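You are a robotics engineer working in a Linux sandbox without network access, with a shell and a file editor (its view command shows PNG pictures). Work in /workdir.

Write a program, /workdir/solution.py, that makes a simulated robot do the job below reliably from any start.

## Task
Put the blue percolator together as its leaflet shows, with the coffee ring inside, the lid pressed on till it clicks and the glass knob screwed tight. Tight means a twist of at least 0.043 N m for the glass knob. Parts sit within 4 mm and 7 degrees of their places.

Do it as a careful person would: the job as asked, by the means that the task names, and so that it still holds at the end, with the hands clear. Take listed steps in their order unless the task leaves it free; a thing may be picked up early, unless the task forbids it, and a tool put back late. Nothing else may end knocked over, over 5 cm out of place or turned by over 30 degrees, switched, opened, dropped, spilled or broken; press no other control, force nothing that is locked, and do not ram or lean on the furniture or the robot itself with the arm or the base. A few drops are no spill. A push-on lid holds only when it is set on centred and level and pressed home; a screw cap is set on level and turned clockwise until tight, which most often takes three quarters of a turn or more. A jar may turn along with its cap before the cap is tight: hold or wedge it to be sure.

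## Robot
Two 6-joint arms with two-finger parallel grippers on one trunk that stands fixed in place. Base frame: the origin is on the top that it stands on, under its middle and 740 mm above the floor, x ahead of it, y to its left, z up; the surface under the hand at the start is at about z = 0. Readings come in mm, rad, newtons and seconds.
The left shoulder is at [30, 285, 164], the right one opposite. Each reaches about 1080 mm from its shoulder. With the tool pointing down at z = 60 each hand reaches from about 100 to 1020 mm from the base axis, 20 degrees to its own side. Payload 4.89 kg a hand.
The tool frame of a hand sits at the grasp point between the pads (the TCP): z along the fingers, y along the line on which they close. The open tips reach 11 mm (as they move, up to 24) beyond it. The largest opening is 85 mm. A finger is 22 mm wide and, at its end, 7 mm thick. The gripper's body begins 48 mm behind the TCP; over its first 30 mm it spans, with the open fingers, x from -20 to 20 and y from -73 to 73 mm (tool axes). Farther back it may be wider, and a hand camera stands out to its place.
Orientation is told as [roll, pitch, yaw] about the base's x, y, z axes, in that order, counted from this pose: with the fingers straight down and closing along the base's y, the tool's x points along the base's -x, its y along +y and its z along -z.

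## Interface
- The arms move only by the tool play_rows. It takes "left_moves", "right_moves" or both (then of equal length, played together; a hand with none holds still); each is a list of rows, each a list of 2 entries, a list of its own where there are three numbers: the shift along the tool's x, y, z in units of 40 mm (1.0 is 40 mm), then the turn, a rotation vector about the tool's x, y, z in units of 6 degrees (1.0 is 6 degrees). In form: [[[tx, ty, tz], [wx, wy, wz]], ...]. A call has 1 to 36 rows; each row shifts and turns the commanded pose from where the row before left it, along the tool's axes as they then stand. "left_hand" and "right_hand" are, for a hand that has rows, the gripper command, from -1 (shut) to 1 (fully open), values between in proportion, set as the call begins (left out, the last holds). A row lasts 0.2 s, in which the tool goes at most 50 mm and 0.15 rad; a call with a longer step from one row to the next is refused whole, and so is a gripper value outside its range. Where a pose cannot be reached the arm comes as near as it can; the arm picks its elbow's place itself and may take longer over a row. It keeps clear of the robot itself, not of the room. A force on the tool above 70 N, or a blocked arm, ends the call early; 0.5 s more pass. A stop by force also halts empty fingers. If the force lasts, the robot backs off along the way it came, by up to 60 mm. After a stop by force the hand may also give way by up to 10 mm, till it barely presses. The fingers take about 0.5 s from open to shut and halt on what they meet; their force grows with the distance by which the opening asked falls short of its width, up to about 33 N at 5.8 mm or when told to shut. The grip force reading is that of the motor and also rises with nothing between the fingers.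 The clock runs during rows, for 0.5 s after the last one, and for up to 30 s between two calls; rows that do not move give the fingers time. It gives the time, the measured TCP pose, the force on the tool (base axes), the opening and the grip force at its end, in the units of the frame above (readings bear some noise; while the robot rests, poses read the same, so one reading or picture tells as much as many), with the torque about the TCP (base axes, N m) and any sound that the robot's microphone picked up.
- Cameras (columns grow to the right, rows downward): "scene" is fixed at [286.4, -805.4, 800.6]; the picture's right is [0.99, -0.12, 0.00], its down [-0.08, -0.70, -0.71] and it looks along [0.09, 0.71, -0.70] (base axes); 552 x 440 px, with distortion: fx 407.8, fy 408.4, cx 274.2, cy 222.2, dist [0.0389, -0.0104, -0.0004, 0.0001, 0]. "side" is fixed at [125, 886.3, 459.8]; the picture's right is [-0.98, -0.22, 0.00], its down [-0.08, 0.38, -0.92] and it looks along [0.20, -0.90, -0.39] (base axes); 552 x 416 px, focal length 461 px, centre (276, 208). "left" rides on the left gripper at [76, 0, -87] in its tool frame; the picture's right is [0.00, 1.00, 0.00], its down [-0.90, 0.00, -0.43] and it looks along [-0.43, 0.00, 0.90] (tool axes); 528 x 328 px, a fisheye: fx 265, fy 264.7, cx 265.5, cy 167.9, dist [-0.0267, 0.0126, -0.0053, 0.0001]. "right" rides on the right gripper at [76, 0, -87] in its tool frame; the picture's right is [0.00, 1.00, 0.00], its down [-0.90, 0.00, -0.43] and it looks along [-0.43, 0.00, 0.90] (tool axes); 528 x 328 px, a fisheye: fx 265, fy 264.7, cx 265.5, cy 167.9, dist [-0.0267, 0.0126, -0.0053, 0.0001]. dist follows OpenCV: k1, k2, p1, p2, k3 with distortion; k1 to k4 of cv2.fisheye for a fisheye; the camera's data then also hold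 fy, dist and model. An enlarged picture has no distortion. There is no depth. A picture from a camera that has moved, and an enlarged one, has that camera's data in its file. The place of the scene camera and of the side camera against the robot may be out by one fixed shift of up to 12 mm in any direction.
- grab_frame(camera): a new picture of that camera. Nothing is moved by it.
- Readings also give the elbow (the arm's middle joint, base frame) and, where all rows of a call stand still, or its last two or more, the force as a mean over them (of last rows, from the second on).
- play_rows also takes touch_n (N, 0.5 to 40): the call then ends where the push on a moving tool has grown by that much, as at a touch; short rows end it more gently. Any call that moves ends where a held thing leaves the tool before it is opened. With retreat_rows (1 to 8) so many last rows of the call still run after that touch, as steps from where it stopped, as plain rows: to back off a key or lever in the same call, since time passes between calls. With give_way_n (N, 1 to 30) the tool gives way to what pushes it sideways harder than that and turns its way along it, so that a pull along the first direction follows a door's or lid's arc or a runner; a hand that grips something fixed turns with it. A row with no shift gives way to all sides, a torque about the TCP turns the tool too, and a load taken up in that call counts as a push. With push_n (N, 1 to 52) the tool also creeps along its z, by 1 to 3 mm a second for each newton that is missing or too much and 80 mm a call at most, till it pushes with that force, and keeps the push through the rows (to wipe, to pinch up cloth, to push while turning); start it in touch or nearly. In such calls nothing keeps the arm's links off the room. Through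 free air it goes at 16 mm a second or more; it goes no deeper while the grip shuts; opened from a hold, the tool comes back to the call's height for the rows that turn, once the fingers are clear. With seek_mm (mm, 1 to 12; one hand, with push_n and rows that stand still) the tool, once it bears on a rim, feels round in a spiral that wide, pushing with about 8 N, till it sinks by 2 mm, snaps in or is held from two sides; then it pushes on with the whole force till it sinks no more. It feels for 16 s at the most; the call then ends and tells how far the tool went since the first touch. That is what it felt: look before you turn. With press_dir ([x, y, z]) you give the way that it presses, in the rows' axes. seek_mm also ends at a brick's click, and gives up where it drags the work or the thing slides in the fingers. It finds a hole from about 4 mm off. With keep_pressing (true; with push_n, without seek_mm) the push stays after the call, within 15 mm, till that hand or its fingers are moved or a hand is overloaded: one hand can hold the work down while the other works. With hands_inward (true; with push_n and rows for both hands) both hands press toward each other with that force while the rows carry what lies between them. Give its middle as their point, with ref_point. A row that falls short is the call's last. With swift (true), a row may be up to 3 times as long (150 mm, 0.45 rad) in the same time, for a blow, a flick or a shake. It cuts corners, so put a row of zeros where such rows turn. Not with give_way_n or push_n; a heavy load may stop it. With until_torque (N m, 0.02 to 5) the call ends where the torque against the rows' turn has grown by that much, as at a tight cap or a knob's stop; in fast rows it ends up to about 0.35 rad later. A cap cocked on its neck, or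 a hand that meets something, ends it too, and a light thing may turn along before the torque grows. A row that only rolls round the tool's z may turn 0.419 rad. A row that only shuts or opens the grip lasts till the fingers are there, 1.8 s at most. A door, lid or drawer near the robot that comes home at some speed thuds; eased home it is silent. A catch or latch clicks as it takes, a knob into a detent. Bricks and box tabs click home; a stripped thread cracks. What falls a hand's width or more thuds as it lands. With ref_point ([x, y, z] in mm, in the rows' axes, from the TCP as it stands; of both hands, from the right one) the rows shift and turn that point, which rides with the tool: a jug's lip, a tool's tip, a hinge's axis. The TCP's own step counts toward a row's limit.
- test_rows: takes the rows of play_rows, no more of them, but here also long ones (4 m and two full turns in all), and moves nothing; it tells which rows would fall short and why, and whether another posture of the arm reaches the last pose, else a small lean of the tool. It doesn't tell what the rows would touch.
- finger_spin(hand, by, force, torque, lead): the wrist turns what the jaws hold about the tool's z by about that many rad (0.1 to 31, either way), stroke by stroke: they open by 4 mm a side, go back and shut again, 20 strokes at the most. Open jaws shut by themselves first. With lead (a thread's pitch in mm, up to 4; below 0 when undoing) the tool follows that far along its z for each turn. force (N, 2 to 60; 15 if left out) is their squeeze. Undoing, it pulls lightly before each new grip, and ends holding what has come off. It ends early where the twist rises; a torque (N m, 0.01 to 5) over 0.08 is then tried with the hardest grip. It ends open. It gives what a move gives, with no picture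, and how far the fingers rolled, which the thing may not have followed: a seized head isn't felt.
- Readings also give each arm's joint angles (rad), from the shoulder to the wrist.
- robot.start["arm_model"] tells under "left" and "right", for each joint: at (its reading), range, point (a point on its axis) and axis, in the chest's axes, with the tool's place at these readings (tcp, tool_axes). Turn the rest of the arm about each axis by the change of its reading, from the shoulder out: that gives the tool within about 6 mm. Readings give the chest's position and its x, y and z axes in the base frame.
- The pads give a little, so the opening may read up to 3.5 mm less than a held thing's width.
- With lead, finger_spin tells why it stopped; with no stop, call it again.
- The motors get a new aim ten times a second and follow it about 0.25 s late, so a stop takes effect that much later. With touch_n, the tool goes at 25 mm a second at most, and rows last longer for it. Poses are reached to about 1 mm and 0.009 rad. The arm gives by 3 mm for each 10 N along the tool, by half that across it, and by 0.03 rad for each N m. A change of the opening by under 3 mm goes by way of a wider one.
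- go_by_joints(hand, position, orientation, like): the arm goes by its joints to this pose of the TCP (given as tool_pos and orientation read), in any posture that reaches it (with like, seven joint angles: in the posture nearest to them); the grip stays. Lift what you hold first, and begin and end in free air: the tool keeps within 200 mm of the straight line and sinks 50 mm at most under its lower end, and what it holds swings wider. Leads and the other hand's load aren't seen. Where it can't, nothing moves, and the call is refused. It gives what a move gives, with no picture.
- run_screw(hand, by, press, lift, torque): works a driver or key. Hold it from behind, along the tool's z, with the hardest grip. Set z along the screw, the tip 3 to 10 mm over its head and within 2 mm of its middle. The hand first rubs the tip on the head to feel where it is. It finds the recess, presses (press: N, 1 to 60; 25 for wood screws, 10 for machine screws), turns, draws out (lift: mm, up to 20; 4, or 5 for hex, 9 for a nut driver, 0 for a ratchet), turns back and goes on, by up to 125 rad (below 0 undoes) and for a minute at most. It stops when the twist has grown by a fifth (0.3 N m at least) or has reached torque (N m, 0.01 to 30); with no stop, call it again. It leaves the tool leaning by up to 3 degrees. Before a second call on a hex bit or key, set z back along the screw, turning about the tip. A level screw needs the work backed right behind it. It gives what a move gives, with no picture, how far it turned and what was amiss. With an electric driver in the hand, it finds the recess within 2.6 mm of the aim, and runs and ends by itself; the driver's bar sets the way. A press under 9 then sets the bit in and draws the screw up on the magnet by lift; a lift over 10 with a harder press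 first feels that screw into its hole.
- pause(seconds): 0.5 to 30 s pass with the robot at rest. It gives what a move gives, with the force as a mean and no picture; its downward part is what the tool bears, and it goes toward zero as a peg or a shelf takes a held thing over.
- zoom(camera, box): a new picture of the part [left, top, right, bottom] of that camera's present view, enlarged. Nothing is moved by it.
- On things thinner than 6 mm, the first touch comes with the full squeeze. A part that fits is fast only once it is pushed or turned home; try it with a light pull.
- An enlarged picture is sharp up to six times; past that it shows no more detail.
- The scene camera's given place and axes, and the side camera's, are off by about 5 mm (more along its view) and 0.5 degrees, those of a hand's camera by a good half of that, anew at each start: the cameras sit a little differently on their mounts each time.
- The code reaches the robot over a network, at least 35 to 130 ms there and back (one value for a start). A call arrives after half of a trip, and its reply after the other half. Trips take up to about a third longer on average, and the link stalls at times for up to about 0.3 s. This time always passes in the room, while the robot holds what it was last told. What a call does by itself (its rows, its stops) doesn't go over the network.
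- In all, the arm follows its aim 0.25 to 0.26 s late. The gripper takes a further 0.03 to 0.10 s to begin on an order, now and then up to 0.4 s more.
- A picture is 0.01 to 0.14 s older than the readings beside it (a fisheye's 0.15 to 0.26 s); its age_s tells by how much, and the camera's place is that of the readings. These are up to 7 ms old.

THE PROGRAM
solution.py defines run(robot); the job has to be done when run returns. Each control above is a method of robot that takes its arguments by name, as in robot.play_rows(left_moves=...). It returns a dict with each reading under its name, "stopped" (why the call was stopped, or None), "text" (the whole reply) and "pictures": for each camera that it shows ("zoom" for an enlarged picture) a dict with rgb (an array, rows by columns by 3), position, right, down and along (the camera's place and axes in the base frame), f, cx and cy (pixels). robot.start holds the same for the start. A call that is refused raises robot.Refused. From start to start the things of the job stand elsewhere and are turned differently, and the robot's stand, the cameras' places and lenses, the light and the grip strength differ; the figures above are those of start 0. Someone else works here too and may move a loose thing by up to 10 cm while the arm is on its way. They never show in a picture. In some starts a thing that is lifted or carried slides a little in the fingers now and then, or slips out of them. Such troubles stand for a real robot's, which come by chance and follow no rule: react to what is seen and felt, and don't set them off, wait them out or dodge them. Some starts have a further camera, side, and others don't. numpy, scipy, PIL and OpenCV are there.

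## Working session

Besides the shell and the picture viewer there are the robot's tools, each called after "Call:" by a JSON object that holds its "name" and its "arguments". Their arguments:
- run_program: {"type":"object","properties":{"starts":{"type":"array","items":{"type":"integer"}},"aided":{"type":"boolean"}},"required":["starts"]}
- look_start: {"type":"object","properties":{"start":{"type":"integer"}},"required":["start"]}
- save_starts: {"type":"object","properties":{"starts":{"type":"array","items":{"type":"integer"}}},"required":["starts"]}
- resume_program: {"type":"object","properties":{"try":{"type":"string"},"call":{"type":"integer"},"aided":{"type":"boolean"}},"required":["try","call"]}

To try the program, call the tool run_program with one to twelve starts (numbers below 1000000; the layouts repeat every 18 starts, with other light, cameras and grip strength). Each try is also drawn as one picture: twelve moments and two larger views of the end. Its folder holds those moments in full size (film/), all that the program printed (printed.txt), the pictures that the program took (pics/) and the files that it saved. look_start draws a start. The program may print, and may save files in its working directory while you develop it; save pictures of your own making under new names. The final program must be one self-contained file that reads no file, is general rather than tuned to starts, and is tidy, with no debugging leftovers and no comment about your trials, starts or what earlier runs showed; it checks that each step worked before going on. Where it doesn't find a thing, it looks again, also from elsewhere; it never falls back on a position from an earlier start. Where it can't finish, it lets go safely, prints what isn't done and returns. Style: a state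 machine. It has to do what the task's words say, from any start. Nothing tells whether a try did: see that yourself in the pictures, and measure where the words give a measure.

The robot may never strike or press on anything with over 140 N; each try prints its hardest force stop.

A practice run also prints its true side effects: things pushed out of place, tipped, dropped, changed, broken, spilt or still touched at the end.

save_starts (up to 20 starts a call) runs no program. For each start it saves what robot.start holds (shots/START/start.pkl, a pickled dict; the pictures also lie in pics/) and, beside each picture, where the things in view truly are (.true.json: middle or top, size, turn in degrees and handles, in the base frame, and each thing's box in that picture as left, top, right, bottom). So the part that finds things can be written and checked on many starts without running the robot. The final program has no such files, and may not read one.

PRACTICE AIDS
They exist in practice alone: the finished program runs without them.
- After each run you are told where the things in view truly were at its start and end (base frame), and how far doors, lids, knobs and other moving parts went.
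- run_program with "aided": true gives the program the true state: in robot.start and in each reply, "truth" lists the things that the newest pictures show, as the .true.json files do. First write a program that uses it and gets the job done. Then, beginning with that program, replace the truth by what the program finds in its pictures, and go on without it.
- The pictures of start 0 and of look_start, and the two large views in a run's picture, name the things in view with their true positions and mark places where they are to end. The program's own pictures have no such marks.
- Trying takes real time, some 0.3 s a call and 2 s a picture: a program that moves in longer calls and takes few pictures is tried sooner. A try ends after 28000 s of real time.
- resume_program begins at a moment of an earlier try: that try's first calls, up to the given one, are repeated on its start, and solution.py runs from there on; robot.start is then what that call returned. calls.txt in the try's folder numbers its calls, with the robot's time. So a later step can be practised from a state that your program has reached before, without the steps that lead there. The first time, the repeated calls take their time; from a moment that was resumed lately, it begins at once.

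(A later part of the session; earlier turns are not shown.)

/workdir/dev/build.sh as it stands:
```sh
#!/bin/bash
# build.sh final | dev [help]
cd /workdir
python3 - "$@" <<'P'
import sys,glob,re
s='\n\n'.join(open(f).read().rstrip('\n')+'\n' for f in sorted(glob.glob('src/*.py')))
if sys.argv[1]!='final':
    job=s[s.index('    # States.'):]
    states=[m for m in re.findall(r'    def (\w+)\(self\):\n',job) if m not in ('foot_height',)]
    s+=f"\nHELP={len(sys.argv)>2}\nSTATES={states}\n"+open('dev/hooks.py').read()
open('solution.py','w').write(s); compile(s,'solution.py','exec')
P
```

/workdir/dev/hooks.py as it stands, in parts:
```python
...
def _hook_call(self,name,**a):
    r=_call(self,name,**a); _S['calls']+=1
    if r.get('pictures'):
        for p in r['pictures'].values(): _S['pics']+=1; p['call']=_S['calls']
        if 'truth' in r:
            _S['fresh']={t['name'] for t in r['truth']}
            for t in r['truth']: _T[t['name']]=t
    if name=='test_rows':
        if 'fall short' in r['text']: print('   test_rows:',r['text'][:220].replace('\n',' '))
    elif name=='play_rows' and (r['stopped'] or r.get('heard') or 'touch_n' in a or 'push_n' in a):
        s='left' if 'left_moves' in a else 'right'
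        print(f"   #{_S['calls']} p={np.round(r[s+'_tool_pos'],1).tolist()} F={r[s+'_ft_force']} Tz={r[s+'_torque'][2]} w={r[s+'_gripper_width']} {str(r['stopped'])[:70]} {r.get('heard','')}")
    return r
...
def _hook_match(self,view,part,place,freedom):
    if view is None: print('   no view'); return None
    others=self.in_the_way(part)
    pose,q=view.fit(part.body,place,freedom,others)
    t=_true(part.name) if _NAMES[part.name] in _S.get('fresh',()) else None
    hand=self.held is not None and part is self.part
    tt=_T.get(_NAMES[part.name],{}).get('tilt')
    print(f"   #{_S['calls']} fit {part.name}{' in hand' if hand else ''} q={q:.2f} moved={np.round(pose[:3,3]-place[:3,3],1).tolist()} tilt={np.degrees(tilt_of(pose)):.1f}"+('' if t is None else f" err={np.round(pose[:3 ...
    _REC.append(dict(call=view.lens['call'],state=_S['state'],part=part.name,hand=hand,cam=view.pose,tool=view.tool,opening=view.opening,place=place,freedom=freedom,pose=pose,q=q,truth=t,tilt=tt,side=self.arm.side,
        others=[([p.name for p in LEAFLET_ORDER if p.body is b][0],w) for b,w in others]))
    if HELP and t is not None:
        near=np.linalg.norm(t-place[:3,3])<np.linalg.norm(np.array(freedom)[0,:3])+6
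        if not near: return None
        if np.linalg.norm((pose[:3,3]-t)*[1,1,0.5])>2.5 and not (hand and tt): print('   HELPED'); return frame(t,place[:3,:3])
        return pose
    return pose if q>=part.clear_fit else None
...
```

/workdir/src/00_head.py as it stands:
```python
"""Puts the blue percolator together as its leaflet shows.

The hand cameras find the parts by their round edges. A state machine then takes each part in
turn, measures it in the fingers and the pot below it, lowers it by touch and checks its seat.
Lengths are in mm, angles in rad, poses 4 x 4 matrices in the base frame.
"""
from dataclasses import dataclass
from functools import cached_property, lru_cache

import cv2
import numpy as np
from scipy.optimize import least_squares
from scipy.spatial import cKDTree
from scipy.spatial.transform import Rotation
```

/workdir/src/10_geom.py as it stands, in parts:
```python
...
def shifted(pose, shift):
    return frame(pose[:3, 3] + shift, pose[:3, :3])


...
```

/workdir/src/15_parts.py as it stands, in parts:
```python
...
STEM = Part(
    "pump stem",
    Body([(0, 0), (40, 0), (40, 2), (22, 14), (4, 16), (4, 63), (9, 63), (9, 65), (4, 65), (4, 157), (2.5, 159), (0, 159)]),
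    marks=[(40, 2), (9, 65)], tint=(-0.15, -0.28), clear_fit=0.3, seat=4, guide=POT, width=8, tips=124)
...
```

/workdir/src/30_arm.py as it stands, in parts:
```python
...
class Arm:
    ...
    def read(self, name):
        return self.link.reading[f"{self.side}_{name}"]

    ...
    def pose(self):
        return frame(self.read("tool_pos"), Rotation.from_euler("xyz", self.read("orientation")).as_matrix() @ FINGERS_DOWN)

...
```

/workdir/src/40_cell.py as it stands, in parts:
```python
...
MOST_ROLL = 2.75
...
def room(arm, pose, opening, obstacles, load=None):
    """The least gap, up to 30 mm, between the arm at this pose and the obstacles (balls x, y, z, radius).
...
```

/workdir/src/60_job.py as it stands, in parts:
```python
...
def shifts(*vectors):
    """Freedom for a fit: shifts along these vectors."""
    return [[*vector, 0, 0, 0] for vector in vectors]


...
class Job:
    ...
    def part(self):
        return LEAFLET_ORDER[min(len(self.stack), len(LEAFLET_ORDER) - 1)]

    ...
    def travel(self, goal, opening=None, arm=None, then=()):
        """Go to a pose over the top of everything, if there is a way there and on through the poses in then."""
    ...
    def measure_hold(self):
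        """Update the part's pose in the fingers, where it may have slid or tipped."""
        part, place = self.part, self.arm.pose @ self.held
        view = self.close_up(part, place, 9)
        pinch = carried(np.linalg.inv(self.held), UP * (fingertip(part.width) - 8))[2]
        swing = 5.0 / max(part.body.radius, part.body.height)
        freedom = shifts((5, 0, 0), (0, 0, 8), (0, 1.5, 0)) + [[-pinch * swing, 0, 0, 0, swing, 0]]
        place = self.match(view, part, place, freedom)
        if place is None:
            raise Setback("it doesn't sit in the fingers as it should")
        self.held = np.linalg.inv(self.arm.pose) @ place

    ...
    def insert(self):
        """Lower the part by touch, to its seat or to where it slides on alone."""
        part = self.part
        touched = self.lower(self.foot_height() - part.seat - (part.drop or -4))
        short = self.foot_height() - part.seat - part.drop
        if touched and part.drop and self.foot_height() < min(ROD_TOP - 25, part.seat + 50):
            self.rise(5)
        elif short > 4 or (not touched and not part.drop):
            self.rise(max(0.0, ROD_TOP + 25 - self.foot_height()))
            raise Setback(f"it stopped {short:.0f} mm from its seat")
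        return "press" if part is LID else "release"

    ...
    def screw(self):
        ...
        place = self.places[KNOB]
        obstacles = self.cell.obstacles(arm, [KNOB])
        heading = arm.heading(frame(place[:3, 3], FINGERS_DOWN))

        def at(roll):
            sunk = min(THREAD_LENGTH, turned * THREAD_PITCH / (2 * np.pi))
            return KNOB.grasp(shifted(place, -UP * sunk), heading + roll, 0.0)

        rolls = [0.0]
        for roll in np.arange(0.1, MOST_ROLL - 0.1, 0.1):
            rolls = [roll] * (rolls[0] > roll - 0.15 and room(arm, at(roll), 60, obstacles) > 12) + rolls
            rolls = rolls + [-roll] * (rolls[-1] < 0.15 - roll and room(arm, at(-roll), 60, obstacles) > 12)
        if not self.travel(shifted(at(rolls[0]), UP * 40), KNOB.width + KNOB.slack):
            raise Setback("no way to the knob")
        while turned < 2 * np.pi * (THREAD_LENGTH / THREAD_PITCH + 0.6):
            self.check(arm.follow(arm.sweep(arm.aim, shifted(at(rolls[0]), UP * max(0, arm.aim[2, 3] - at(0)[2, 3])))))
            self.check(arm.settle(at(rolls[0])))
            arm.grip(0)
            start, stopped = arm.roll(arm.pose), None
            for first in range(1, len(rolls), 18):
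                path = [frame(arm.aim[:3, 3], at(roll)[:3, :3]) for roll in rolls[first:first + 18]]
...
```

```bash
cd /workdir; wc -l src/*; head -135 runs/017_start18/printed.txt | cut -c1-150
```

```text
   15 src/00_head.py
  102 src/10_geom.py
  120 src/15_parts.py
  106 src/20_view.py
  104 src/25_sight.py
  188 src/30_arm.py
  124 src/40_cell.py
  422 src/60_job.py
 1181 total
#0 t=0 survey pump stem
    lid [ 348. -436.] [0.62, 0.09, 0.09] [-5. -1.] 
    spreader plate [210. -84.] [0.46, 0.24, 0.19] [-6.  1.] 
    coffee ring [400. 214.] [0.43, 0.15, 0.15] [-3.  2.] 
    glass knob [ 110. -254.] [0.41, 0.16, 0.11] [-7. -2.] 
    basket [350. -58.] [0.41, 0.29, 0.18] [-3.  1.] 
    pump stem [210.  64.] [0.37, 0.12, 0.12] [-2.  0.] 
    pot [ 422. -202.] [0.37] [-2. -0.] (-177, -178.0)
    spring [316. 436.] [0.32, 0.21, 0.2] [-4.  7.] 
    cpu 18
#22 t=23 choose pump stem
#24 t=46 calibrate pump stem
   #27 fit pot q=0.42 moved=[5.3, -2.4, 0.0] tilt=0.0 err=[2.8, -2.8, 0.0] true tilt 0
   HELPED
   #30 fit pot q=0.48 moved=[5.6, -0.2, 0.0] tilt=0.0 err=[5.6, -0.2, 0.0] true tilt 0
   HELPED
   #33 fit pot q=0.48 moved=[3.9, 2.1, 0.0] tilt=0.0 err=[3.9, 2.1, 0.0] true tilt 0
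   HELPED
   #36 fit pot q=0.44 moved=[3.3, 4.2, 0.0] tilt=0.0 err=[3.3, 4.2, 0.0] true tilt 0
   HELPED
   #39 fit pot q=0.47 moved=[1.0, 1.8, 0.0] tilt=0.0 err=[1.0, 1.8, 0.0] true tilt 0
   #42 fit pot q=0.45 moved=[-2.8, -1.4, 0.0] tilt=0.0 err=[-1.8, 0.4, 0.0] true tilt 0
   correction [-1.7  -1.73  3.93] [-0.11 -0.05 -0.4 ] misfit 0.113
#42 t=72 choose pump stem
    left lean 0 roll 0.0
#44 t=79 find pump stem
   #45 fit pump stem q=0.65 moved=[2.7, 0.2, 0.0] tilt=0.0 err=[0.7, 0.2, 0.0] true tilt 0
#45 t=79 approach pump stem
   #47 fit pump stem q=0.62 moved=[-0.4, 0.2, 0.0] tilt=0.0 err=[0.3, 0.3, 0.0] true tilt 0
#49 t=84 grasp pump stem
   #50 p=[212.4, 64.0, 147.2] F=[0.8, -0.7, 0.6] Tz=-0.04 w=32.5 None 
#52 t=89 carry pump stem
   #55 fit pump stem in hand q=0.73 moved=[0.4, 0.3, -1.3] tilt=0.2 err=[1.0, 0.3, -1.4] true tilt 0
   #56 fit pot q=0.59 moved=[2.7, -0.5, 0.0] tilt=0.0 err=[0.9, -0.1, 0.0] true tilt 0
#56 t=94 align pump stem
   #58 fit pump stem in hand q=0.72 moved=[-0.4, 0.2, -0.4] tilt=0.2 err=[-0.1, 0.5, -2.2] true tilt 0
#59 t=99 insert pump stem
   #60 p=[425.9, -202.2, 150.7] F=[-0.1, -0.1, 0.4] Tz=0.02 w=8.2 stopped in row 31 (left hand): the force on the tool changed by as muc 
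#60 t=106 release pump stem
#62 t=110 verify pump stem
   #64 fit pump stem q=0.74 moved=[0.3, -0.1, 0.0] tilt=0.0 err=[-0.3, 0.3, 0.0] true tilt 0
#64 t=112 choose spring
    left lean 0 roll -0.1
#66 t=120 find spring
   #67 fit spring q=0.50 moved=[4.6, -6.7, 0.0] tilt=0.0 err=[0.6, 0.3, 0.0] true tilt 0
#67 t=120 choose spring
    left lean 0 roll -0.1
#69 t=123 find spring
   #70 fit spring q=0.53 moved=[0.5, 1.2, 0.0] tilt=0.0 err=[1.1, 1.6, 0.0] true tilt 0
#70 t=123 approach spring
   #72 fit spring q=0.70 moved=[-1.6, -2.0, 0.0] tilt=0.0 err=[-0.4, -0.4, 0.0] true tilt 0
#74 t=129 grasp spring
   #75 p=[318.3, 428.3, 27.3] F=[0.4, 0.8, 0.7] Tz=0.0 w=39.2 None 
#77 t=133 carry spring
   #80 fit spring in hand q=0.63 moved=[3.6, 0.1, -3.6] tilt=5.6 err=[2.5, -0.4, -3.5] true tilt 1
   #81 fit pot q=0.55 moved=[-0.2, -0.4, 0.0] tilt=0.0 err=[0.7, -0.5, 0.0] true tilt 0
   #81 fit pump stem q=0.81 moved=[0.6, -0.1, 0.0] tilt=0.0 err=[0.0, -0.2, 0.0] true tilt 0
#81 t=141 align spring
   #83 fit spring in hand q=0.66 moved=[-2.2, 0.2, 4.5] tilt=1.9 err=[-0.9, 0.4, 0.9] true tilt 6
#85 t=148 insert spring
   #86 p=[428.0, -202.7, 120.3] F=[-1.2, -0.7, 1.0] Tz=-0.05 w=14.2 None 
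#86 t=152 release spring
#88 t=156 verify spring
   #90 fit spring q=0.66 moved=[1.8, -1.2, 0.0] tilt=0.0 err=[0.8, 0.7, 0.0] true tilt 0
#90 t=157 choose basket
    left lean 0 roll -0.0
#92 t=161 find basket
   #93 fit basket q=0.50 moved=[3.4, -0.2, 0.0] tilt=0.0 err=[0.4, 0.8, 0.0] true tilt 0
#93 t=161 approach basket
   #95 fit basket q=0.47 moved=[0.5, 0.2, 0.0] tilt=0.0 err=[0.8, 0.9, 0.0] true tilt 0
#97 t=167 grasp basket
   #98 p=[353.6, -57.6, 48.3] F=[0.7, -0.6, 0.4] Tz=-0.01 w=34.6 None 
#100 t=172 carry basket
   #103 fit basket in hand q=0.56 moved=[0.2, 0.1, -2.5] tilt=0.2 err=[0.5, -0.3, -2.7] true tilt 0
   #104 fit pot q=0.56 moved=[0.7, -0.8, 0.0] tilt=0.0 err=[0.3, -1.1, 0.0] true tilt 0
   #104 fit pump stem q=0.69 moved=[1.2, -0.7, 0.0] tilt=0.0 err=[0.9, -0.6, 0.0] true tilt 0
#104 t=176 align basket
   #106 fit basket in hand q=0.58 moved=[0.0, 0.2, -0.4] tilt=0.3 err=[0.7, -0.2, -2.7] true tilt 0
#110 t=185 insert basket
   #111 p=[427.5, -204.0, 133.3] F=[-0.5, 0.5, -0.5] Tz=0.04 w=13.9 None 
basket, insert: it stopped -3 mm from its seat
#112 t=192 recover basket
#112 t=192 carry basket
   #115 fit basket in hand q=0.55 moved=[-0.0, 0.2, 0.1] tilt=0.2 err=[0.5, 0.8, -2.6] true tilt 0
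   #116 fit pot q=0.56 moved=[-0.0, 0.4, 0.0] tilt=0.0 err=[0.3, -0.7, 0.0] true tilt 0
   #116 fit pump stem q=0.74 moved=[-0.4, -0.2, 0.0] tilt=0.0 err=[0.5, -0.5, 0.0] true tilt 0
#116 t=194 align basket
   #118 fit basket in hand q=0.57 moved=[0.1, -0.3, -0.1] tilt=0.1 err=[1.0, -0.0, -2.8] true tilt 0
#122 t=202 insert basket
   #123 p=[427.5, -202.9, 133.4] F=[-0.5, -0.4, 0.0] Tz=0.03 w=13.9 stopped in row 18 (left hand): the force on the tool changed by as muc 
#123 t=207 release basket
#125 t=211 verify basket
   #127 fit basket q=0.51 moved=[0.3, 1.1, 0.0] tilt=0.0 err=[0.8, 0.7, 0.0] true tilt 0
#127 t=213 choose coffee ring
    left lean 0 roll -0.1
#129 t=218 find coffee ring
   #130 fit coffee ring q=0.54 moved=[3.0, -2.0, 0.0] tilt=0.0 err=[0.0, 0.0, 0.0] true tilt 0
#130 t=218 approach coffee ring
   #132 fit coffee ring q=0.55 moved=[-0.7, 0.4, 0.0] tilt=0.0 err=[-0.7, 0.4, 0.0] true tilt 0
#134 t=223 grasp coffee ring
   #135 p=[401.5, 212.0, 23.5] F=[-0.2, -0.3, 0.2] Tz=-0.02 w=85.3 None 
#137 t=228 carry coffee ring
   #140 fit coffee ring in hand q=0.62 moved=[1.0, 0.4, -1.6] tilt=2.6 err=[0.3, 0.4, -1.3] true tilt 0
   #141 fit pot q=0.55 moved=[-0.1, -0.0, 0.0] tilt=0.0 err=[0.2, -0.7, 0.0] true tilt 0
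   #141 fit basket q=0.59 moved=[0.1, -0.5, 0.0] tilt=0.0 err=[0.8, 0.2, 0.0] true tilt 0
#141 t=234 align coffee ring
   #143 fit coffee ring in hand q=0.67 moved=[-0.2, 0.0, -0.0] tilt=0.4 err=[0.3, -0.2, -0.2] true tilt 2
#146 t=242 insert coffee ring
   #147 p=[427.1, -203.3, 151.4] F=[-0.9, -0.1, 0.1] Tz=-0.01 w=61.0 None 
#147 t=244 release coffee ring
#149 t=248 verify coffee ring
   #151 fit coffee ring q=0.61 moved=[-1.1, -0.2, 0.0] tilt=0.0 err=[-0.3, -0.1, 0.0] true tilt 0
#151 t=249 choose spreader plate
    left lean 0 roll -0.0
#153 t=254 find spreader plate
   #154 fit spreader plate q=0.67 moved=[6.2, -0.5, 0.0] tilt=0.0 err=[0.2, 0.5, 0.0] true tilt 0
#154 t=254 approach spreader plate
   #156 fit spreader plate q=0.52 moved=[0.5, 0.2, 0.0] tilt=0.0 err=[0.6, 0.6, 0.0] true tilt 0
#158 t=260 grasp spreader plate
   #159 p=[217.6, -85.0, 29.8] F=[-0.3, -0.5, 0.1] Tz=0.02 w=45.5 None 
#161 t=264 carry spreader plate
   #164 fit spreader plate in hand q=0.45 moved=[0.7, 0.5, -4.0] tilt=2.7 err=[0.9, 1.0, -3.4] true tilt 0
   #165 fit pot q=0.53 moved=[0.4, -1.4, 0.0] tilt=0.0 err=[0.6, -1.1, 0.0] true tilt 0
   #165 fit basket q=0.61 moved=[-0.3, 0.3, 0.0] tilt=0.0 err=[-0.0, 0.1, 0.0] true tilt 0
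#165 t=269 align spreader plate
   #167 fit spreader plate in hand q=0.55 moved=[-0.1, -0.5, 3.4] tilt=2.4 err=[1.4, 0.5, 2.4] true tilt 3
#171 t=278 insert spreader plate
   #172 p=[427.8, -204.2, 160.0] F=[0.0, 0.2, 0.6] Tz=0.01 w=21.7 stopped in row 9 (left hand): the force on the tool changed by as much 
#172 t=280 release spreader plate
#174 t=284 verify spreader plate
   #176 fit spreader plate q=0.67 moved=[-0.1, -0.1, 0.0] tilt=0.0 err=[-0.2, 0.1, 0.0] true tilt 0
#176 t=286 choose lid
#179 t=296 calibrate lid
   #182 fit pot q=0.49 moved=[3.1, 2.3, 0.0] tilt=0.0 err=[3.8, 1.2, 0.0] true tilt 0
   HELPED
```

```bash
cd /workdir && python3 - <<'E'
s=open('src/60_job.py').read()
a=s.index('        rolls = [0.0]'); b=s.index('        if not self.travel(shifted(at(rolls[0])')
s=s[:a]+'''        def free(rolls):
            return list(takewhile(lambda roll: room(arm, at(roll), 60, obstacles) > 12, rolls))

        steps = np.arange(0.1, MOST_ROLL - 0.1, 0.1)
        rolls = free(steps)[::-1] + [0.0] + free(-steps)
'''+s[b:]
s=s.replace("(part.drop or -4))","(part.drop or -8))")
s=s.replace('''        freedom = shifts((5, 0, 0), (0, 0, 8), (0, 1.5, 0)) + [[-pinch * swing, 0, 0, 0, swing, 0]]
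''','''        freedom = shifts((5, 0, 0), (0, 0, 8), (0, 1.5, 0)) + [[-pinch * swing, 0, 0, 0, swing, 0]] * (part is STEM)
''')
open('src/60_job.py','w').write(s)
s=open('src/00_head.py').read()
s=s.replace("lru_cache\n","lru_cache\nfrom itertools import takewhile\n")
open('src/00_head.py','w').write(s)
s=open('dev/hooks.py').read()
s=s.replace("if np.linalg.norm((pose[:3,3]-t)*[1,1,0.5])>2.5 and not (hand and tt):","if self.arm.calibrated and np.linalg.norm((pose[:3,3]-t)*[1,1,0.5])>3.5 and not (hand and tt):")
s=s.replace("{str(r['stopped'])[:70]}","{str(r['stopped']).replace('stopped in row','row').replace('the force on the tool changed by as much as touch_n','TOUCH')[:60]}")
open('dev/hooks.py','w').write(s)
E
dev/build.sh dev help; grep -h "stopped in" runs/017_start18/printed.txt | head -1
```

```text
   #60 p=[425.9, -202.2, 150.7] F=[-0.1, -0.1, 0.4] Tz=0.02 w=8.2 stopped in row 31 (left hand): the force on the tool changed by as muc 
```

Call:
{"name": "run_program", "arguments": {"starts": [19,21,25,27,29,30], "aided": true}}

```text
start 19: the program ran to its end; ended at 518 s after 329 calls; force stops 0; side effects: none; picture: runs/018_start19/film.png
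truly, at the start (base frame, mm): enamel percolator pot middle [376.0, 129.0, 73.0], turned 113.0 degrees; pump stem middle [250.0, 395.0, 80.0], turned -64.0 degrees; basket spring middle [188.0, 131.0, 8.0], turned 122.0 degrees; coffee basket middle [493.0, 464.0, 23.0], turned 51.0 degrees; coffee filter ring middle [147.0, 244.0, 13.0], turned 51.0 degrees; spreader plate middle [143.0, -244.0, 9.0], turned -98.0 degrees; percolator lid middle [414.0, -300.0, 18.0], turned -23.0 degrees; glass knob middle [325.0, -66.0, 18.0], turned 165.0 degrees; percolator leaflet middle [640.0, 120.0, 133.0], turned -93.0 degrees
truly, at the end (base frame, mm): enamel percolator pot middle [376.0, 131.0, 73.0], turned 112.0 degrees; pump stem middle [380.0, 120.0, 84.0], turned -131.0 degrees; basket spring middle [379.0, 120.0, 77.0], turned 117.0 degrees; coffee basket middle [380.0, 120.0, 107.0], turned 6.0 degrees; coffee filter ring middle [381.0, 120.0, 101.0], turned 46.0 degrees; spreader plate middle [380.0, 120.0, 139.0], turned -83.0 degrees; percolator lid middle [381.0, 118.0, 155.0], turned 43.0 degrees; glass knob middle [381.0, 118.0, 184.0], turned -178.0 degrees; percolator leaflet middle [640.0, 120.0, 133.0], turned -93.0 degrees; red knob middle [270.0, 860.0, 14.0], turned -155.0 degrees; red knob middle [355.0, 860.0, 14.0], turned -40.0 degrees
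#249 t=379 align lid
   #251 fit lid in hand q=0.68 moved=[-0.1, -0.3, -0.1] tilt=0.1 err=[1.3, 0.7, -2.0] true tilt 0
#256 t=387 insert lid
   #257 p=[380.1, 115.9, 187.2] F=[1.2, -1.5, -0.3] Tz=-0.02 w=33.6 row 9 (right hand): the force on the tool changed by as much 
#257 t=390 press lid
   #258 p=[380.5, 115.7, 184.9] F=[0.6, -0.3, 0.5] Tz=-0.04 w=33.6 row 12 (right hand): the force on the tool changed by as muc snap
#259 t=394 release lid
#261 t=397 verify lid
   #263 fit lid q=0.53 moved=[-0.2, -1.5, 0.0] tilt=0.0 err=[0.3, -0.1, 0.0] true tilt 0
#263 t=399 choose glass knob
    right lean 0 roll -0.1
#265 t=403 find glass knob
   #266 fit glass knob q=0.51 moved=[-2.6, -0.4, 0.0] tilt=0.0 err=[0.4, -0.4, 0.0] true tilt 0
#266 t=403 approach glass knob
   #268 fit glass knob q=0.49 moved=[-0.2, -0.2, 0.0] tilt=0.0 err=[0.2, -0.5, 0.0] true tilt 0
#270 t=408 grasp glass knob
   #271 p=[325.7, -66.7, 34.7] F=[0.3, -0.1, -0.1] Tz=0.01 w=57.1 None 
#273 t=414 carry glass knob
   #276 fit glass knob in hand q=0.41 moved=[0.2, -1.1, 0.4] tilt=0.3 err=[-0.7, -1.5, 0.8] true tilt 0
   #277 fit lid q=0.74 moved=[0.2, 0.9, 0.0] tilt=0.0 err=[0.5, 0.8, 0.0] true tilt 0
#277 t=418 align glass knob
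   #279 fit glass knob in hand q=0.39 moved=[0.4, 0.5, -0.8] tilt=0.1 err=[0.5, -1.3, -0.2] true tilt 0
#286 t=428 insert glass knob
   #287 p=[380.9, 117.7, 207.4] F=[1.1, -2.2, 0.1] Tz=0.01 w=33.2 row 4 (right hand): the force on the tool changed by as much 
#287 t=430 release glass knob
#289 t=433 verify glass knob
   #291 fit glass knob q=0.44 moved=[-0.4, 0.9, 0.0] tilt=0.0 err=[0.1, -0.3, 0.0] true tilt 0
#291 t=435 screw glass knob
   #299 p=[380.8, 117.6, 207.4] F=[1.1, -1.6, 10.7] Tz=0.0 w=33.3 None 
   #300 p=[380.8, 118.0, 206.3] F=[-0.7, -2.4, 11.0] Tz=0.02 w=33.3 None 
   #301 p=[381.0, 117.6, 205.7] F=[-1.1, -2.2, 10.7] Tz=0.01 w=33.3 None 
   #312 p=[380.9, 118.2, 204.8] F=[-0.6, -1.4, 11.6] Tz=-0.01 w=33.5 None 
   #313 p=[380.9, 118.1, 204.2] F=[-0.4, -0.8, 11.0] Tz=-0.01 w=33.5 None 
   #314 p=[381.0, 117.9, 203.3] F=[-1.2, -1.8, 10.8] Tz=0.02 w=33.5 None 
   #326 p=[380.7, 118.5, 202.9] F=[-0.9, -1.9, 10.4] Tz=0.02 w=34.3 None 
   #327 p=[381.0, 118.2, 202.0] F=[0.2, -0.3, 0.3] Tz=-0.02 w=33.6 row 6 (right hand): the torque grew by the amount asked; the 
turned 12.585230813306925 -0.02 stopped in row 6 (right hand): the torque grew by the amount asked; the commanded pose is now the measured one
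#328 t=515 finish glass knob
calls 329 pics 70 real 846

start 21: the program ran to its end; ended at 467 s after 278 calls; force stops 0; side effects: none; picture: runs/018_start21/film.png
truly, at the start (base frame, mm): enamel percolator pot middle [257.0, -40.0, 73.0], turned -88.0 degrees; pump stem middle [474.0, 356.0, 80.0], turned -22.0 degrees; basket spring middle [244.0, 89.0, 8.0], turned -62.0 degrees; coffee basket middle [422.0, 170.0, 23.0], turned -31.0 degrees; coffee filter ring middle [72.0, 216.0, 13.0], turned 100.0 degrees; spreader plate middle [410.0, -277.0, 9.0], turned -107.0 degrees; percolator lid middle [194.0, -249.0, 18.0], turned -90.0 degrees; glass knob middle [360.0, -134.0, 18.0], turned -79.0 degrees; percolator leaflet middle [640.0, -18.0, 133.0], turned -89.0 degrees
truly, at the end (base frame, mm): enamel percolator pot middle [255.0, -40.0, 73.0], turned -91.0 degrees; pump stem middle [254.0, -27.0, 84.0], turned -71.0 degrees; basket spring middle [254.0, -26.0, 77.0], turned -73.0 degrees; coffee basket middle [254.0, -27.0, 107.0], turned -70.0 degrees; coffee filter ring middle [255.0, -27.0, 101.0], turned 96.0 degrees; spreader plate middle [254.0, -27.0, 139.0], turned -69.0 degrees; percolator lid middle [255.0, -26.0, 155.0], turned -63.0 degrees; glass knob middle [255.0, -26.0, 184.0], turned -63.0 degrees; red knob middle [270.0, 760.0, 14.0], turned -155.0 degrees; red knob middle [355.0, 760.0, 14.0], turned -40.0 degrees; burner cap middle [440.0, 760.0, 8.0], turned -90.0 degrees; small grate middle [270.0, 890.0, 21.0], turned -92.0 degrees
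e tilt 0
#209 t=336 align lid
   #211 fit lid in hand q=0.71 moved=[-0.4, -0.0, 0.0] tilt=0.2 err=[-0.5, -0.8, -0.9] true tilt 0
#212 t=341 insert lid
   #213 p=[256.4, -25.0, 189.4] F=[-0.7, -0.8, 0.4] Tz=-0.03 w=33.6 row 9 (right hand): the force on the tool changed by as much 
#213 t=344 press lid
   #214 p=[256.8, -24.4, 186.1] F=[1.2, -0.4, 0.7] Tz=0.04 w=33.6 row 10 (right hand): the force on the tool changed by as muc snap
#215 t=348 release lid
#217 t=351 verify lid
   #219 fit lid q=0.71 moved=[-1.2, -0.5, 0.0] tilt=0.0 err=[-1.2, -1.4, 0.0] true tilt 0
#219 t=353 choose glass knob
    right lean 0 roll 0.1
#221 t=357 find glass knob
   #222 fit glass knob q=0.46 moved=[-0.9, 1.1, 0.0] tilt=0.0 err=[-0.9, -0.9, 0.0] true tilt 0
#222 t=357 approach glass knob
   #224 fit glass knob q=0.48 moved=[-0.1, 0.1, 0.0] tilt=0.0 err=[-0.9, -0.8, 0.0] true tilt 0
#227 t=364 grasp glass knob
   #228 p=[360.0, -135.8, 36.6] F=[0.8, -0.5, -0.5] Tz=0.0 w=57.3 None 
#230 t=369 carry glass knob
   #233 fit glass knob in hand q=0.46 moved=[-0.2, -1.3, 0.9] tilt=0.1 err=[-1.2, -2.1, 0.8] true tilt 0
   #234 fit lid q=0.76 moved=[0.8, 0.9, 0.0] tilt=0.0 err=[-0.4, -0.6, 0.0] true tilt 0
#234 t=373 align glass knob
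   #236 fit glass knob in hand q=0.46 moved=[0.2, 0.1, -0.5] tilt=0.1 err=[-1.0, -2.3, 0.7] true tilt 0
#238 t=380 insert glass knob
   #239 p=[254.5, -25.4, 209.3] F=[0.3, -2.6, 0.0] Tz=0.02 w=34.1 row 4 (right hand): the force on the tool changed by as much 
#239 t=381 release glass knob
#241 t=384 verify glass knob
   #243 fit glass knob q=0.42 moved=[0.2, 0.7, 0.0] tilt=0.0 err=[-0.2, -0.8, 0.0] true tilt 0
#243 t=386 screw glass knob
   #251 p=[255.3, -24.5, 207.4] F=[-1.8, 2.6, 13.2] Tz=-0.01 w=33.4 None 
   #252 p=[255.6, -25.1, 206.4] F=[1.2, 2.2, 12.1] Tz=0.03 w=33.4 None 
   #253 p=[255.0, -25.5, 205.6] F=[-3.2, -2.3, 12.9] Tz=0.04 w=33.4 None 
   #262 p=[255.0, -24.9, 205.2] F=[2.2, 3.8, 9.8] Tz=0.03 w=34.2 None 
   #263 p=[255.9, -25.3, 203.7] F=[2.7, 2.0, 9.3] Tz=0.03 w=33.5 None 
   #264 p=[254.9, -25.8, 202.8] F=[1.6, -0.7, 9.7] Tz=0.01 w=33.5 None 
   #275 p=[255.1, -24.8, 202.3] F=[-1.3, 2.5, 8.8] Tz=0.03 w=33.2 None 
   #276 p=[255.1, -25.5, 201.7] F=[0.0, -1.1, 0.9] Tz=-0.07 w=33.5 row 6 (right hand): the torque grew by the amount asked; the 
turned 12.594450382149775 -0.07 stopped in row 6 (right hand): the torque grew by the amount asked; the commanded pose is now the measured one
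#277 t=464 finish glass knob
calls 278 pics 65 real 819

start 25: the program ran to its end; ended at 176 s after 110 calls; force stops 0; side effects: perc spring is still touched; picture: runs/018_start25/film.png
truly, at the start (base frame, mm): enamel percolator pot middle [306.0, -114.0, 73.0], turned -9.0 degrees; pump stem middle [104.0, 106.0, 80.0], turned -99.0 degrees; basket spring middle [312.0, 0.0, 8.0], turned 58.0 degrees; coffee basket middle [93.0, 248.0, 23.0], turned -105.0 degrees; coffee filter ring middle [279.0, 83.0, 13.0], turned 138.0 degrees; spreader plate middle [-22.0, -243.0, 9.0], turned -54.0 degrees; percolator lid middle [218.0, -448.0, 18.0], turned -63.0 degrees; glass knob middle [200.0, -289.0, 18.0], turned -99.0 degrees; percolator leaflet middle [534.0, -101.0, 133.0], turned -87.0 degrees
truly, at the end (base frame, mm): enamel percolator pot middle [306.0, -114.0, 73.0], turned -9.0 degrees; pump stem middle [291.0, -112.0, 84.0], turned -99.0 degrees; basket spring middle [310.0, -188.0, 339.0], turned 41.0 degrees; coffee basket middle [93.0, 248.0, 23.0], turned -105.0 degrees; coffee filter ring middle [279.0, 83.0, 13.0], turned 138.0 degrees; spreader plate middle [-22.0, -243.0, 9.0], turned -54.0 degrees; percolator lid middle [218.0, -448.0, 18.0], turned -63.0 degrees; glass knob middle [200.0, -289.0, 18.0], turned -99.0 degrees; percolator leaflet middle [534.0, -101.0, 133.0], turned -87.0 degrees; short log middle [208.0, -850.0, 10.0], turned -91.0 degrees
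rue tilt 0
#68 t=123 approach spring
   #70 fit spring q=0.61 moved=[0.4, 0.0, 0.0] tilt=0.0 err=[-0.5, 0.3, 0.0] true tilt 0
#73 t=129 grasp spring
   #74 p=[312.9, 2.2, 26.5] F=[0.2, 0.6, 0.4] Tz=-0.02 w=39.2 None 
#76 t=134 carry spring
   #79 fit spring in hand q=0.50 moved=[0.4, -3.1, -4.8] tilt=0.2 err=[-0.5, -1.9, -4.7] true tilt 1
   #80 fit pot q=0.57 moved=[0.1, 0.4, 0.0] tilt=0.0 err=[-3.2, 0.6, 0.0] true tilt 0
   #80 fit pump stem q=0.80 moved=[-0.4, -0.8, 0.0] tilt=0.0 err=[-1.8, 0.1, 0.0] true tilt 0
#80 t=139 align spring
   #82 fit spring in hand q=0.56 moved=[1.0, -4.8, -8.5] tilt=0.2 err=[0.9, -6.8, -13.5] true tilt 1
#86 t=147 insert spring
   #87 p=[287.4, -103.3, 189.1] F=[-1.1, 0.0, 1.1] Tz=-0.01 w=14.4 row 6 (left hand): the force on the tool changed by as much  
spring, insert: it stopped 55 mm from its seat
#88 t=151 recover spring
#88 t=151 carry spring
   #91 fit spring in hand q=0.51 moved=[0.2, -0.1, -0.7] tilt=0.2 err=[1.3, -6.5, -13.8] true tilt 1
spring, carry: it doesn't sit in the fingers as it should
#91 t=154 recover spring
#91 t=154 carry spring
   #94 fit spring in hand q=0.51 moved=[-0.1, 0.3, 0.0] tilt=0.4 err=[1.5, -6.5, -13.0] true tilt 0
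spring, carry: it doesn't sit in the fingers as it should
#94 t=157 recover spring
#94 t=157 carry spring
   #97 fit spring in hand q=0.44 moved=[-1.0, 5.0, 7.8] tilt=0.4 err=[-0.1, -2.3, -5.5] true tilt 0
spring, carry: it doesn't sit in the fingers as it should
#97 t=161 recover spring
#97 t=161 carry spring
   #100 fit spring in hand q=0.49 moved=[-0.5, 2.8, 4.7] tilt=0.1 err=[0.8, -4.1, -8.6] true tilt 1
spring, carry: it doesn't sit in the fingers as it should
#100 t=164 recover spring
#100 t=164 carry spring
   #103 fit spring in hand q=0.48 moved=[-0.6, 3.0, 4.9] tilt=0.1 err=[0.7, -4.0, -8.4] true tilt 1
spring, carry: it doesn't sit in the fingers as it should
#103 t=167 recover spring
#103 t=167 carry spring
   #106 fit spring in hand q=0.47 moved=[-0.6, 2.9, 4.8] tilt=0.1 err=[0.3, -4.0, -8.7] true tilt 1
spring, carry: it doesn't sit in the fingers as it should
#106 t=170 recover spring
#106 t=170 carry spring
   #109 fit spring in hand q=0.47 moved=[-1.3, 3.9, 7.6] tilt=0.4 err=[0.1, -3.1, -5.9] true tilt 0
spring, carry: it doesn't sit in the fingers as it should
#109 t=174 give_up spring
Not done: spring, basket, coffee ring, spreader plate, lid, glass knob. The spring: it doesn't sit in the fingers as it should.
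#109 t=174 finish spring
calls 110 pics 30 real 323

start 27: the program ran to its end; ended at 452 s after 265 calls; force stops 0; side effects: none; picture: runs/018_start27/film.png
truly, at the start (base frame, mm): enamel percolator pot middle [252.0, -135.0, 73.0], turned 170.0 degrees; pump stem middle [269.0, 63.0, 80.0], turned 34.0 degrees; basket spring middle [188.0, 276.0, 8.0], turned 97.0 degrees; coffee basket middle [420.0, 53.0, 23.0], turned -90.0 degrees; coffee filter ring middle [346.0, 221.0, 13.0], turned -165.0 degrees; spreader plate middle [32.0, -169.0, 9.0], turned 68.0 degrees; percolator lid middle [331.0, -297.0, 18.0], turned -166.0 degrees; glass knob middle [194.0, -428.0, 18.0], turned 7.0 degrees; percolator leaflet middle [584.0, -97.0, 133.0], turned -92.0 degrees
truly, at the end (base frame, mm): enamel percolator pot middle [253.0, -136.0, 73.0], turned 164.0 degrees; pump stem middle [266.0, -140.0, 84.0], turned 13.0 degrees; basket spring middle [266.0, -140.0, 77.0], turned 82.0 degrees; coffee basket middle [267.0, -140.0, 107.0], turned -131.0 degrees; coffee filter ring middle [266.0, -141.0, 101.0], turned 145.0 degrees; spreader plate middle [266.0, -140.0, 139.0], turned 18.0 degrees; percolator lid middle [266.0, -140.0, 155.0], turned -142.0 degrees; glass knob middle [266.0, -140.0, 184.0], turned 49.0 degrees; red knob middle [305.0, 710.0, 14.0], turned -40.0 degrees; percolator leaflet middle [584.0, -97.0, 133.0], turned -92.0 degrees; red knob middle [220.0, 710.0, 14.0], turned -155.0 degrees; burner cap middle [390.0, 710.0, 8.0], turned -90.0 degrees; small grate middle [220.0, 840.0, 21.0], turned -92.0 degrees; small grate middle [390.0, 840.0, 21.0], turned -88.0 degrees
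 w=34.0 row 9 (right hand): the force on the tool changed by as much snap
#208 t=336 release lid
#210 t=339 verify lid
   #212 fit lid q=0.57 moved=[-0.9, -1.3, 0.0] tilt=0.0 err=[0.3, 0.3, 0.0] true tilt 0
#212 t=341 choose glass knob
   test_rows: right hand would fall short: row 7, 8 (row 7: the arm would meet the robot's body; short by 6.0 mm and 0.0 rad; another posture of the arm reaches the last pose)
    right lean 30 roll 0.9
#215 t=347 find glass knob
   #216 fit glass knob q=0.46 moved=[2.9, 5.2, 0.0] tilt=0.0 err=[-1.1, -0.8, 0.0] true tilt 0
#216 t=347 approach glass knob
   #218 fit glass knob q=0.46 moved=[-0.4, 0.3, 0.0] tilt=0.0 err=[-1.4, -0.5, 0.0] true tilt 0
#221 t=353 grasp glass knob
   #222 p=[199.3, -424.7, 39.2] F=[0.4, 0.7, -0.2] Tz=-0.01 w=57.2 None 
#224 t=358 carry glass knob
   test_rows: right hand would fall short: row 8 (row 8: the arm would meet the other arm; short by 8.0 mm and 0.017 rad; another posture of the arm reaches the last pose)
   #228 fit glass knob in hand q=0.43 moved=[-0.1, -0.5, -2.3] tilt=0.5 err=[-0.4, -1.1, -1.8] true tilt 0
   #229 fit lid q=0.67 moved=[0.1, -0.9, 0.0] tilt=0.0 err=[0.4, -0.5, 0.0] true tilt 0
#229 t=365 align glass knob
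   #231 fit glass knob in hand q=0.43 moved=[0.5, 0.1, 0.7] tilt=0.3 err=[0.6, -1.3, -1.9] true tilt 0
#232 t=371 insert glass knob
   #233 p=[267.6, -131.4, 211.5] F=[0.3, -0.8, 1.2] Tz=0.01 w=33.6 row 4 (right hand): the force on the tool changed by as much 
#233 t=372 release glass knob
#235 t=376 verify glass knob
   #237 fit glass knob q=0.58 moved=[0.2, -0.2, 0.0] tilt=0.0 err=[-0.3, -1.8, 0.0] true tilt 0
#237 t=377 screw glass knob
   #243 p=[265.9, -138.6, 207.6] F=[-0.2, 4.1, 10.4] Tz=0.03 w=33.6 None 
   #244 p=[266.4, -138.7, 206.6] F=[-0.6, 0.2, 12.2] Tz=0.03 w=33.6 None 
   #245 p=[265.8, -139.0, 205.9] F=[-0.2, 0.2, 9.5] Tz=0.01 w=33.6 None 
   #253 p=[266.3, -138.7, 204.4] F=[-1.7, -0.1, 11.1] Tz=-0.02 w=33.6 None 
   #254 p=[266.0, -138.6, 203.6] F=[-3.2, -0.9, 10.8] Tz=0.02 w=33.6 None 
   #255 p=[266.3, -138.7, 202.7] F=[0.8, 3.7, 10.7] Tz=0.0 w=33.6 None 
   #262 p=[266.4, -138.2, 201.5] F=[-0.2, 4.1, 10.2] Tz=0.0 w=33.2 None 
   #263 p=[266.6, -139.0, 201.1] F=[0.8, 0.3, 0.7] Tz=-0.03 w=33.2 row 6 (right hand): the torque grew by the amount asked; the 
turned 12.62401696585307 -0.03 stopped in row 6 (right hand): the torque grew by the amount asked; the commanded pose is now the measured one
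#264 t=449 finish glass knob
calls 265 pics 60 real 798

start 29: the program ran to its end; ended at 192 s after 117 calls; force stops 0; side effects: perc spring is still touched; picture: runs/018_start29/film.png
truly, at the start (base frame, mm): enamel percolator pot middle [390.0, -158.0, 73.0], turned -69.0 degrees; pump stem middle [334.0, 363.0, 80.0], turned -112.0 degrees; basket spring middle [298.0, 441.0, 8.0], turned 78.0 degrees; coffee basket middle [465.0, 226.0, 23.0], turned 164.0 degrees; coffee filter ring middle [353.0, 564.0, 13.0], turned -93.0 degrees; spreader plate middle [275.0, 57.0, 9.0], turned 129.0 degrees; percolator lid middle [196.0, -227.0, 18.0], turned -37.0 degrees; glass knob middle [211.0, -356.0, 18.0], turned 89.0 degrees; percolator leaflet middle [643.0, 182.0, 133.0], turned -89.0 degrees
truly, at the end (base frame, mm): enamel percolator pot middle [390.0, -158.0, 73.0], turned -69.0 degrees; pump stem middle [383.0, -146.0, 84.0], turned -172.0 degrees; basket spring middle [356.0, -250.0, 322.0], turned -40.0 degrees; coffee basket middle [465.0, 226.0, 23.0], turned 164.0 degrees; coffee filter ring middle [353.0, 564.0, 13.0], turned -93.0 degrees; spreader plate middle [275.0, 57.0, 9.0], turned 129.0 degrees; percolator lid middle [196.0, -227.0, 18.0], turned -37.0 degrees; glass knob middle [211.0, -356.0, 18.0], turned 89.0 degrees; short log middle [308.0, -750.0, 10.0], turned -91.0 degrees; short log middle [252.0, -750.0, 10.0], turned -89.0 degrees; short log middle [196.0, -750.0, 10.0], turned -92.0 degrees; short log middle [140.0, -750.0, 10.0], turned -88.0 degrees
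0 fit spring q=0.01 moved=[-4.7, -2.0, 0.0] tilt=0.0 err=[31.9, 82.7, 0.0] true tilt 0
   #82 fit spring q=0.45 moved=[0.8, 0.3, 0.0] tilt=0.0 err=[-0.6, 1.0, 0.0] true tilt 0
#82 t=143 choose spring
    left lean 10 roll -0.1
#84 t=148 find spring
   #85 fit spring q=0.52 moved=[0.2, 1.2, 0.0] tilt=0.0 err=[-0.4, 2.2, 0.0] true tilt 0
#85 t=148 approach spring
   #87 fit spring q=0.69 moved=[-1.2, -1.4, 0.0] tilt=0.0 err=[-1.6, 0.8, 0.0] true tilt 0
#89 t=155 grasp spring
   #90 p=[262.5, 358.3, 28.2] F=[0.1, -0.4, 0.3] Tz=0.0 w=38.7 None 
#92 t=160 carry spring
   #95 fit spring in hand q=0.51 moved=[-1.1, -4.6, -14.0] tilt=0.1 err=[-1.2, -3.4, -14.2] true tilt 1
   #96 fit pot q=0.57 moved=[1.5, 1.3, 0.0] tilt=0.0 err=[-0.2, 2.3, 0.0] true tilt 0
   #96 fit pump stem q=0.80 moved=[-0.9, -0.9, 0.0] tilt=0.0 err=[0.3, 1.6, 0.0] true tilt 0
#96 t=167 align spring
   #98 fit spring in hand q=0.54 moved=[0.3, 1.5, 4.3] tilt=0.1 err=[-0.4, -2.1, -10.2] true tilt 1
spring, align: it doesn't sit in the fingers as it should
#98 t=171 recover spring
#98 t=171 carry spring
   #101 fit spring in hand q=0.46 moved=[-0.1, -0.4, 4.3] tilt=0.1 err=[-0.8, -4.5, -10.3] true tilt 1
spring, carry: it doesn't sit in the fingers as it should
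#101 t=175 recover spring
#101 t=175 carry spring
   #104 fit spring in hand q=0.47 moved=[-0.2, -0.3, 4.3] tilt=0.5 err=[-1.7, -3.6, -10.2] true tilt 1
spring, carry: it doesn't sit in the fingers as it should
#104 t=178 recover spring
#104 t=178 carry spring
   #107 fit spring in hand q=0.46 moved=[-0.2, -0.4, 4.5] tilt=0.1 err=[-1.1, -4.3, -9.9] true tilt 1
spring, carry: it doesn't sit in the fingers as it should
#107 t=181 recover spring
#107 t=181 carry spring
   #110 fit spring in hand q=0.46 moved=[-0.2, -0.4, 4.2] tilt=0.1 err=[-1.0, -3.8, -10.3] true tilt 1
spring, carry: it doesn't sit in the fingers as it should
#110 t=184 recover spring
#110 t=184 carry spring
   #113 fit spring in hand q=0.47 moved=[0.0, 0.0, 5.4] tilt=0.4 err=[-1.0, -3.1, -9.3] true tilt 0
spring, carry: it doesn't sit in the fingers as it should
#113 t=187 recover spring
#113 t=187 carry spring
   #116 fit spring in hand q=0.46 moved=[-0.2, -0.6, 4.2] tilt=0.1 err=[-0.7, -4.1, -10.3] true tilt 1
spring, carry: it doesn't sit in the fingers as it should
#116 t=190 give_up spring
Not done: spring, basket, coffee ring, spreader plate, lid, glass knob. The spring: it doesn't sit in the fingers as it should.
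#116 t=190 finish spring
calls 117 pics 34 real 343

start 30: the program ran to its end; ended at 541 s after 333 calls; force stops 0; side effects: none; picture: runs/018_start30/film.png
truly, at the start (base frame, mm): enamel percolator pot middle [339.0, -77.0, 73.0], turned 99.0 degrees; pump stem middle [199.0, 155.0, 80.0], turned 147.0 degrees; basket spring middle [452.0, 189.0, 8.0], turned 9.0 degrees; coffee basket middle [365.0, 106.0, 23.0], turned 103.0 degrees; coffee filter ring middle [311.0, 397.0, 13.0], turned 154.0 degrees; spreader plate middle [158.0, -6.0, 9.0], turned -128.0 degrees; percolator lid middle [372.0, -270.0, 18.0], turned -11.0 degrees; glass knob middle [117.0, -312.0, 18.0], turned 62.0 degrees; percolator leaflet middle [649.0, -25.0, 133.0], turned -90.0 degrees
truly, at the end (base frame, mm): enamel percolator pot middle [340.0, -82.0, 73.0], turned 94.0 degrees; pump stem middle [342.0, -94.0, 84.0], turned 128.0 degrees; basket spring middle [342.0, -95.0, 77.0], turned -27.0 degrees; coffee basket middle [342.0, -95.0, 107.0], turned 75.0 degrees; coffee filter ring middle [344.0, -96.0, 101.0], turned 77.0 degrees; spreader plate middle [342.0, -95.0, 139.0], turned -147.0 degrees; percolator lid middle [340.0, -96.0, 155.0], turned 11.0 degrees; glass knob middle [340.0, -96.0, 184.0], turned 60.0 degrees; percolator leaflet middle [649.0, -25.0, 133.0], turned -90.0 degrees; red knob middle [270.0, 760.0, 14.0], turned -155.0 degrees; red knob middle [355.0, 760.0, 14.0], turned -40.0 degrees; burner cap middle [440.0, 760.0, 8.0], turned -90.0 degrees; small grate middle [270.0, 890.0, 21.0], turned -92.0 degrees
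ss knob
   #273 fit glass knob q=0.35 moved=[-1.9, -4.1, 0.0] tilt=0.0 err=[-0.9, -2.1, 0.0] true tilt 0
#273 t=420 approach glass knob
glass knob, approach: the arm fell short
#274 t=422 recover glass knob
#276 t=425 choose glass knob
   test_rows: right hand would fall short: row 8, 9 (row 8: the arm would meet the robot's body; short by 27.0 mm and 0.0 rad; another posture of the arm reaches the last pose)
   test_rows: right hand would fall short: row 7, 8 (row 7: the arm would meet the robot's body; short by 55.0 mm and 0.0 rad; another posture of the arm reaches the last pose)
    right lean 40 roll 0.6
#280 t=430 find glass knob
   #281 fit glass knob q=0.36 moved=[0.4, -0.1, 0.0] tilt=0.0 err=[-0.4, -2.2, 0.0] true tilt 0
#281 t=430 approach glass knob
   #283 fit glass knob q=0.36 moved=[0.0, -0.2, 0.0] tilt=0.0 err=[-0.4, -2.5, 0.0] true tilt 0
#284 t=436 grasp glass knob
   #285 p=[120.2, -305.1, 39.4] F=[0.5, -0.1, 0.0] Tz=-0.01 w=57.2 None 
#287 t=441 carry glass knob
   #290 fit glass knob in hand q=0.39 moved=[-0.3, 0.0, -1.5] tilt=0.0 err=[-0.6, -2.3, -1.3] true tilt 0
   #291 fit lid q=0.66 moved=[0.3, -1.6, 0.0] tilt=0.0 err=[-0.3, -2.6, 0.0] true tilt 0
#291 t=447 align glass knob
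   #293 fit glass knob in hand q=0.41 moved=[0.1, -0.1, 0.8] tilt=0.0 err=[-0.8, -2.8, -0.7] true tilt 0
#295 t=453 insert glass knob
   #296 p=[342.9, -85.5, 211.4] F=[0.5, -0.4, -0.3] Tz=0.02 w=33.9 row 4 (right hand): the force on the tool changed by as much 
#296 t=455 release glass knob
#298 t=458 verify glass knob
   #300 fit glass knob q=0.55 moved=[0.6, -0.5, 0.0] tilt=0.0 err=[-0.7, -2.1, 0.0] true tilt 0
#300 t=460 screw glass knob
   #307 p=[341.5, -93.7, 207.5] F=[2.3, 3.8, 9.5] Tz=0.06 w=33.5 None 
   #308 p=[342.3, -94.5, 206.4] F=[2.0, 1.3, 10.8] Tz=-0.05 w=33.5 None 
   #309 p=[341.4, -94.7, 205.4] F=[0.1, 0.6, 11.5] Tz=0.02 w=33.5 None 
   #321 p=[341.6, -93.8, 204.5] F=[0.9, 2.4, 11.7] Tz=0.0 w=33.7 None 
   #322 p=[342.4, -95.0, 203.6] F=[2.1, -3.2, 11.2] Tz=0.0 w=33.7 None 
   #323 p=[341.1, -95.1, 203.0] F=[-2.5, -5.1, 10.1] Tz=0.02 w=33.7 None 
   #330 p=[341.7, -93.5, 201.7] F=[2.7, 4.8, 10.6] Tz=-0.04 w=33.7 None 
   #331 p=[341.2, -95.0, 201.4] F=[-1.9, -1.6, 0.7] Tz=-0.04 w=33.7 row 5 (right hand): the torque grew by the amount asked; the 
turned 12.622996337247173 -0.04 stopped in row 5 (right hand): the torque grew by the amount asked; the commanded pose is now the measured one
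#332 t=538 finish glass knob
calls 333 pics 72 real 906
```

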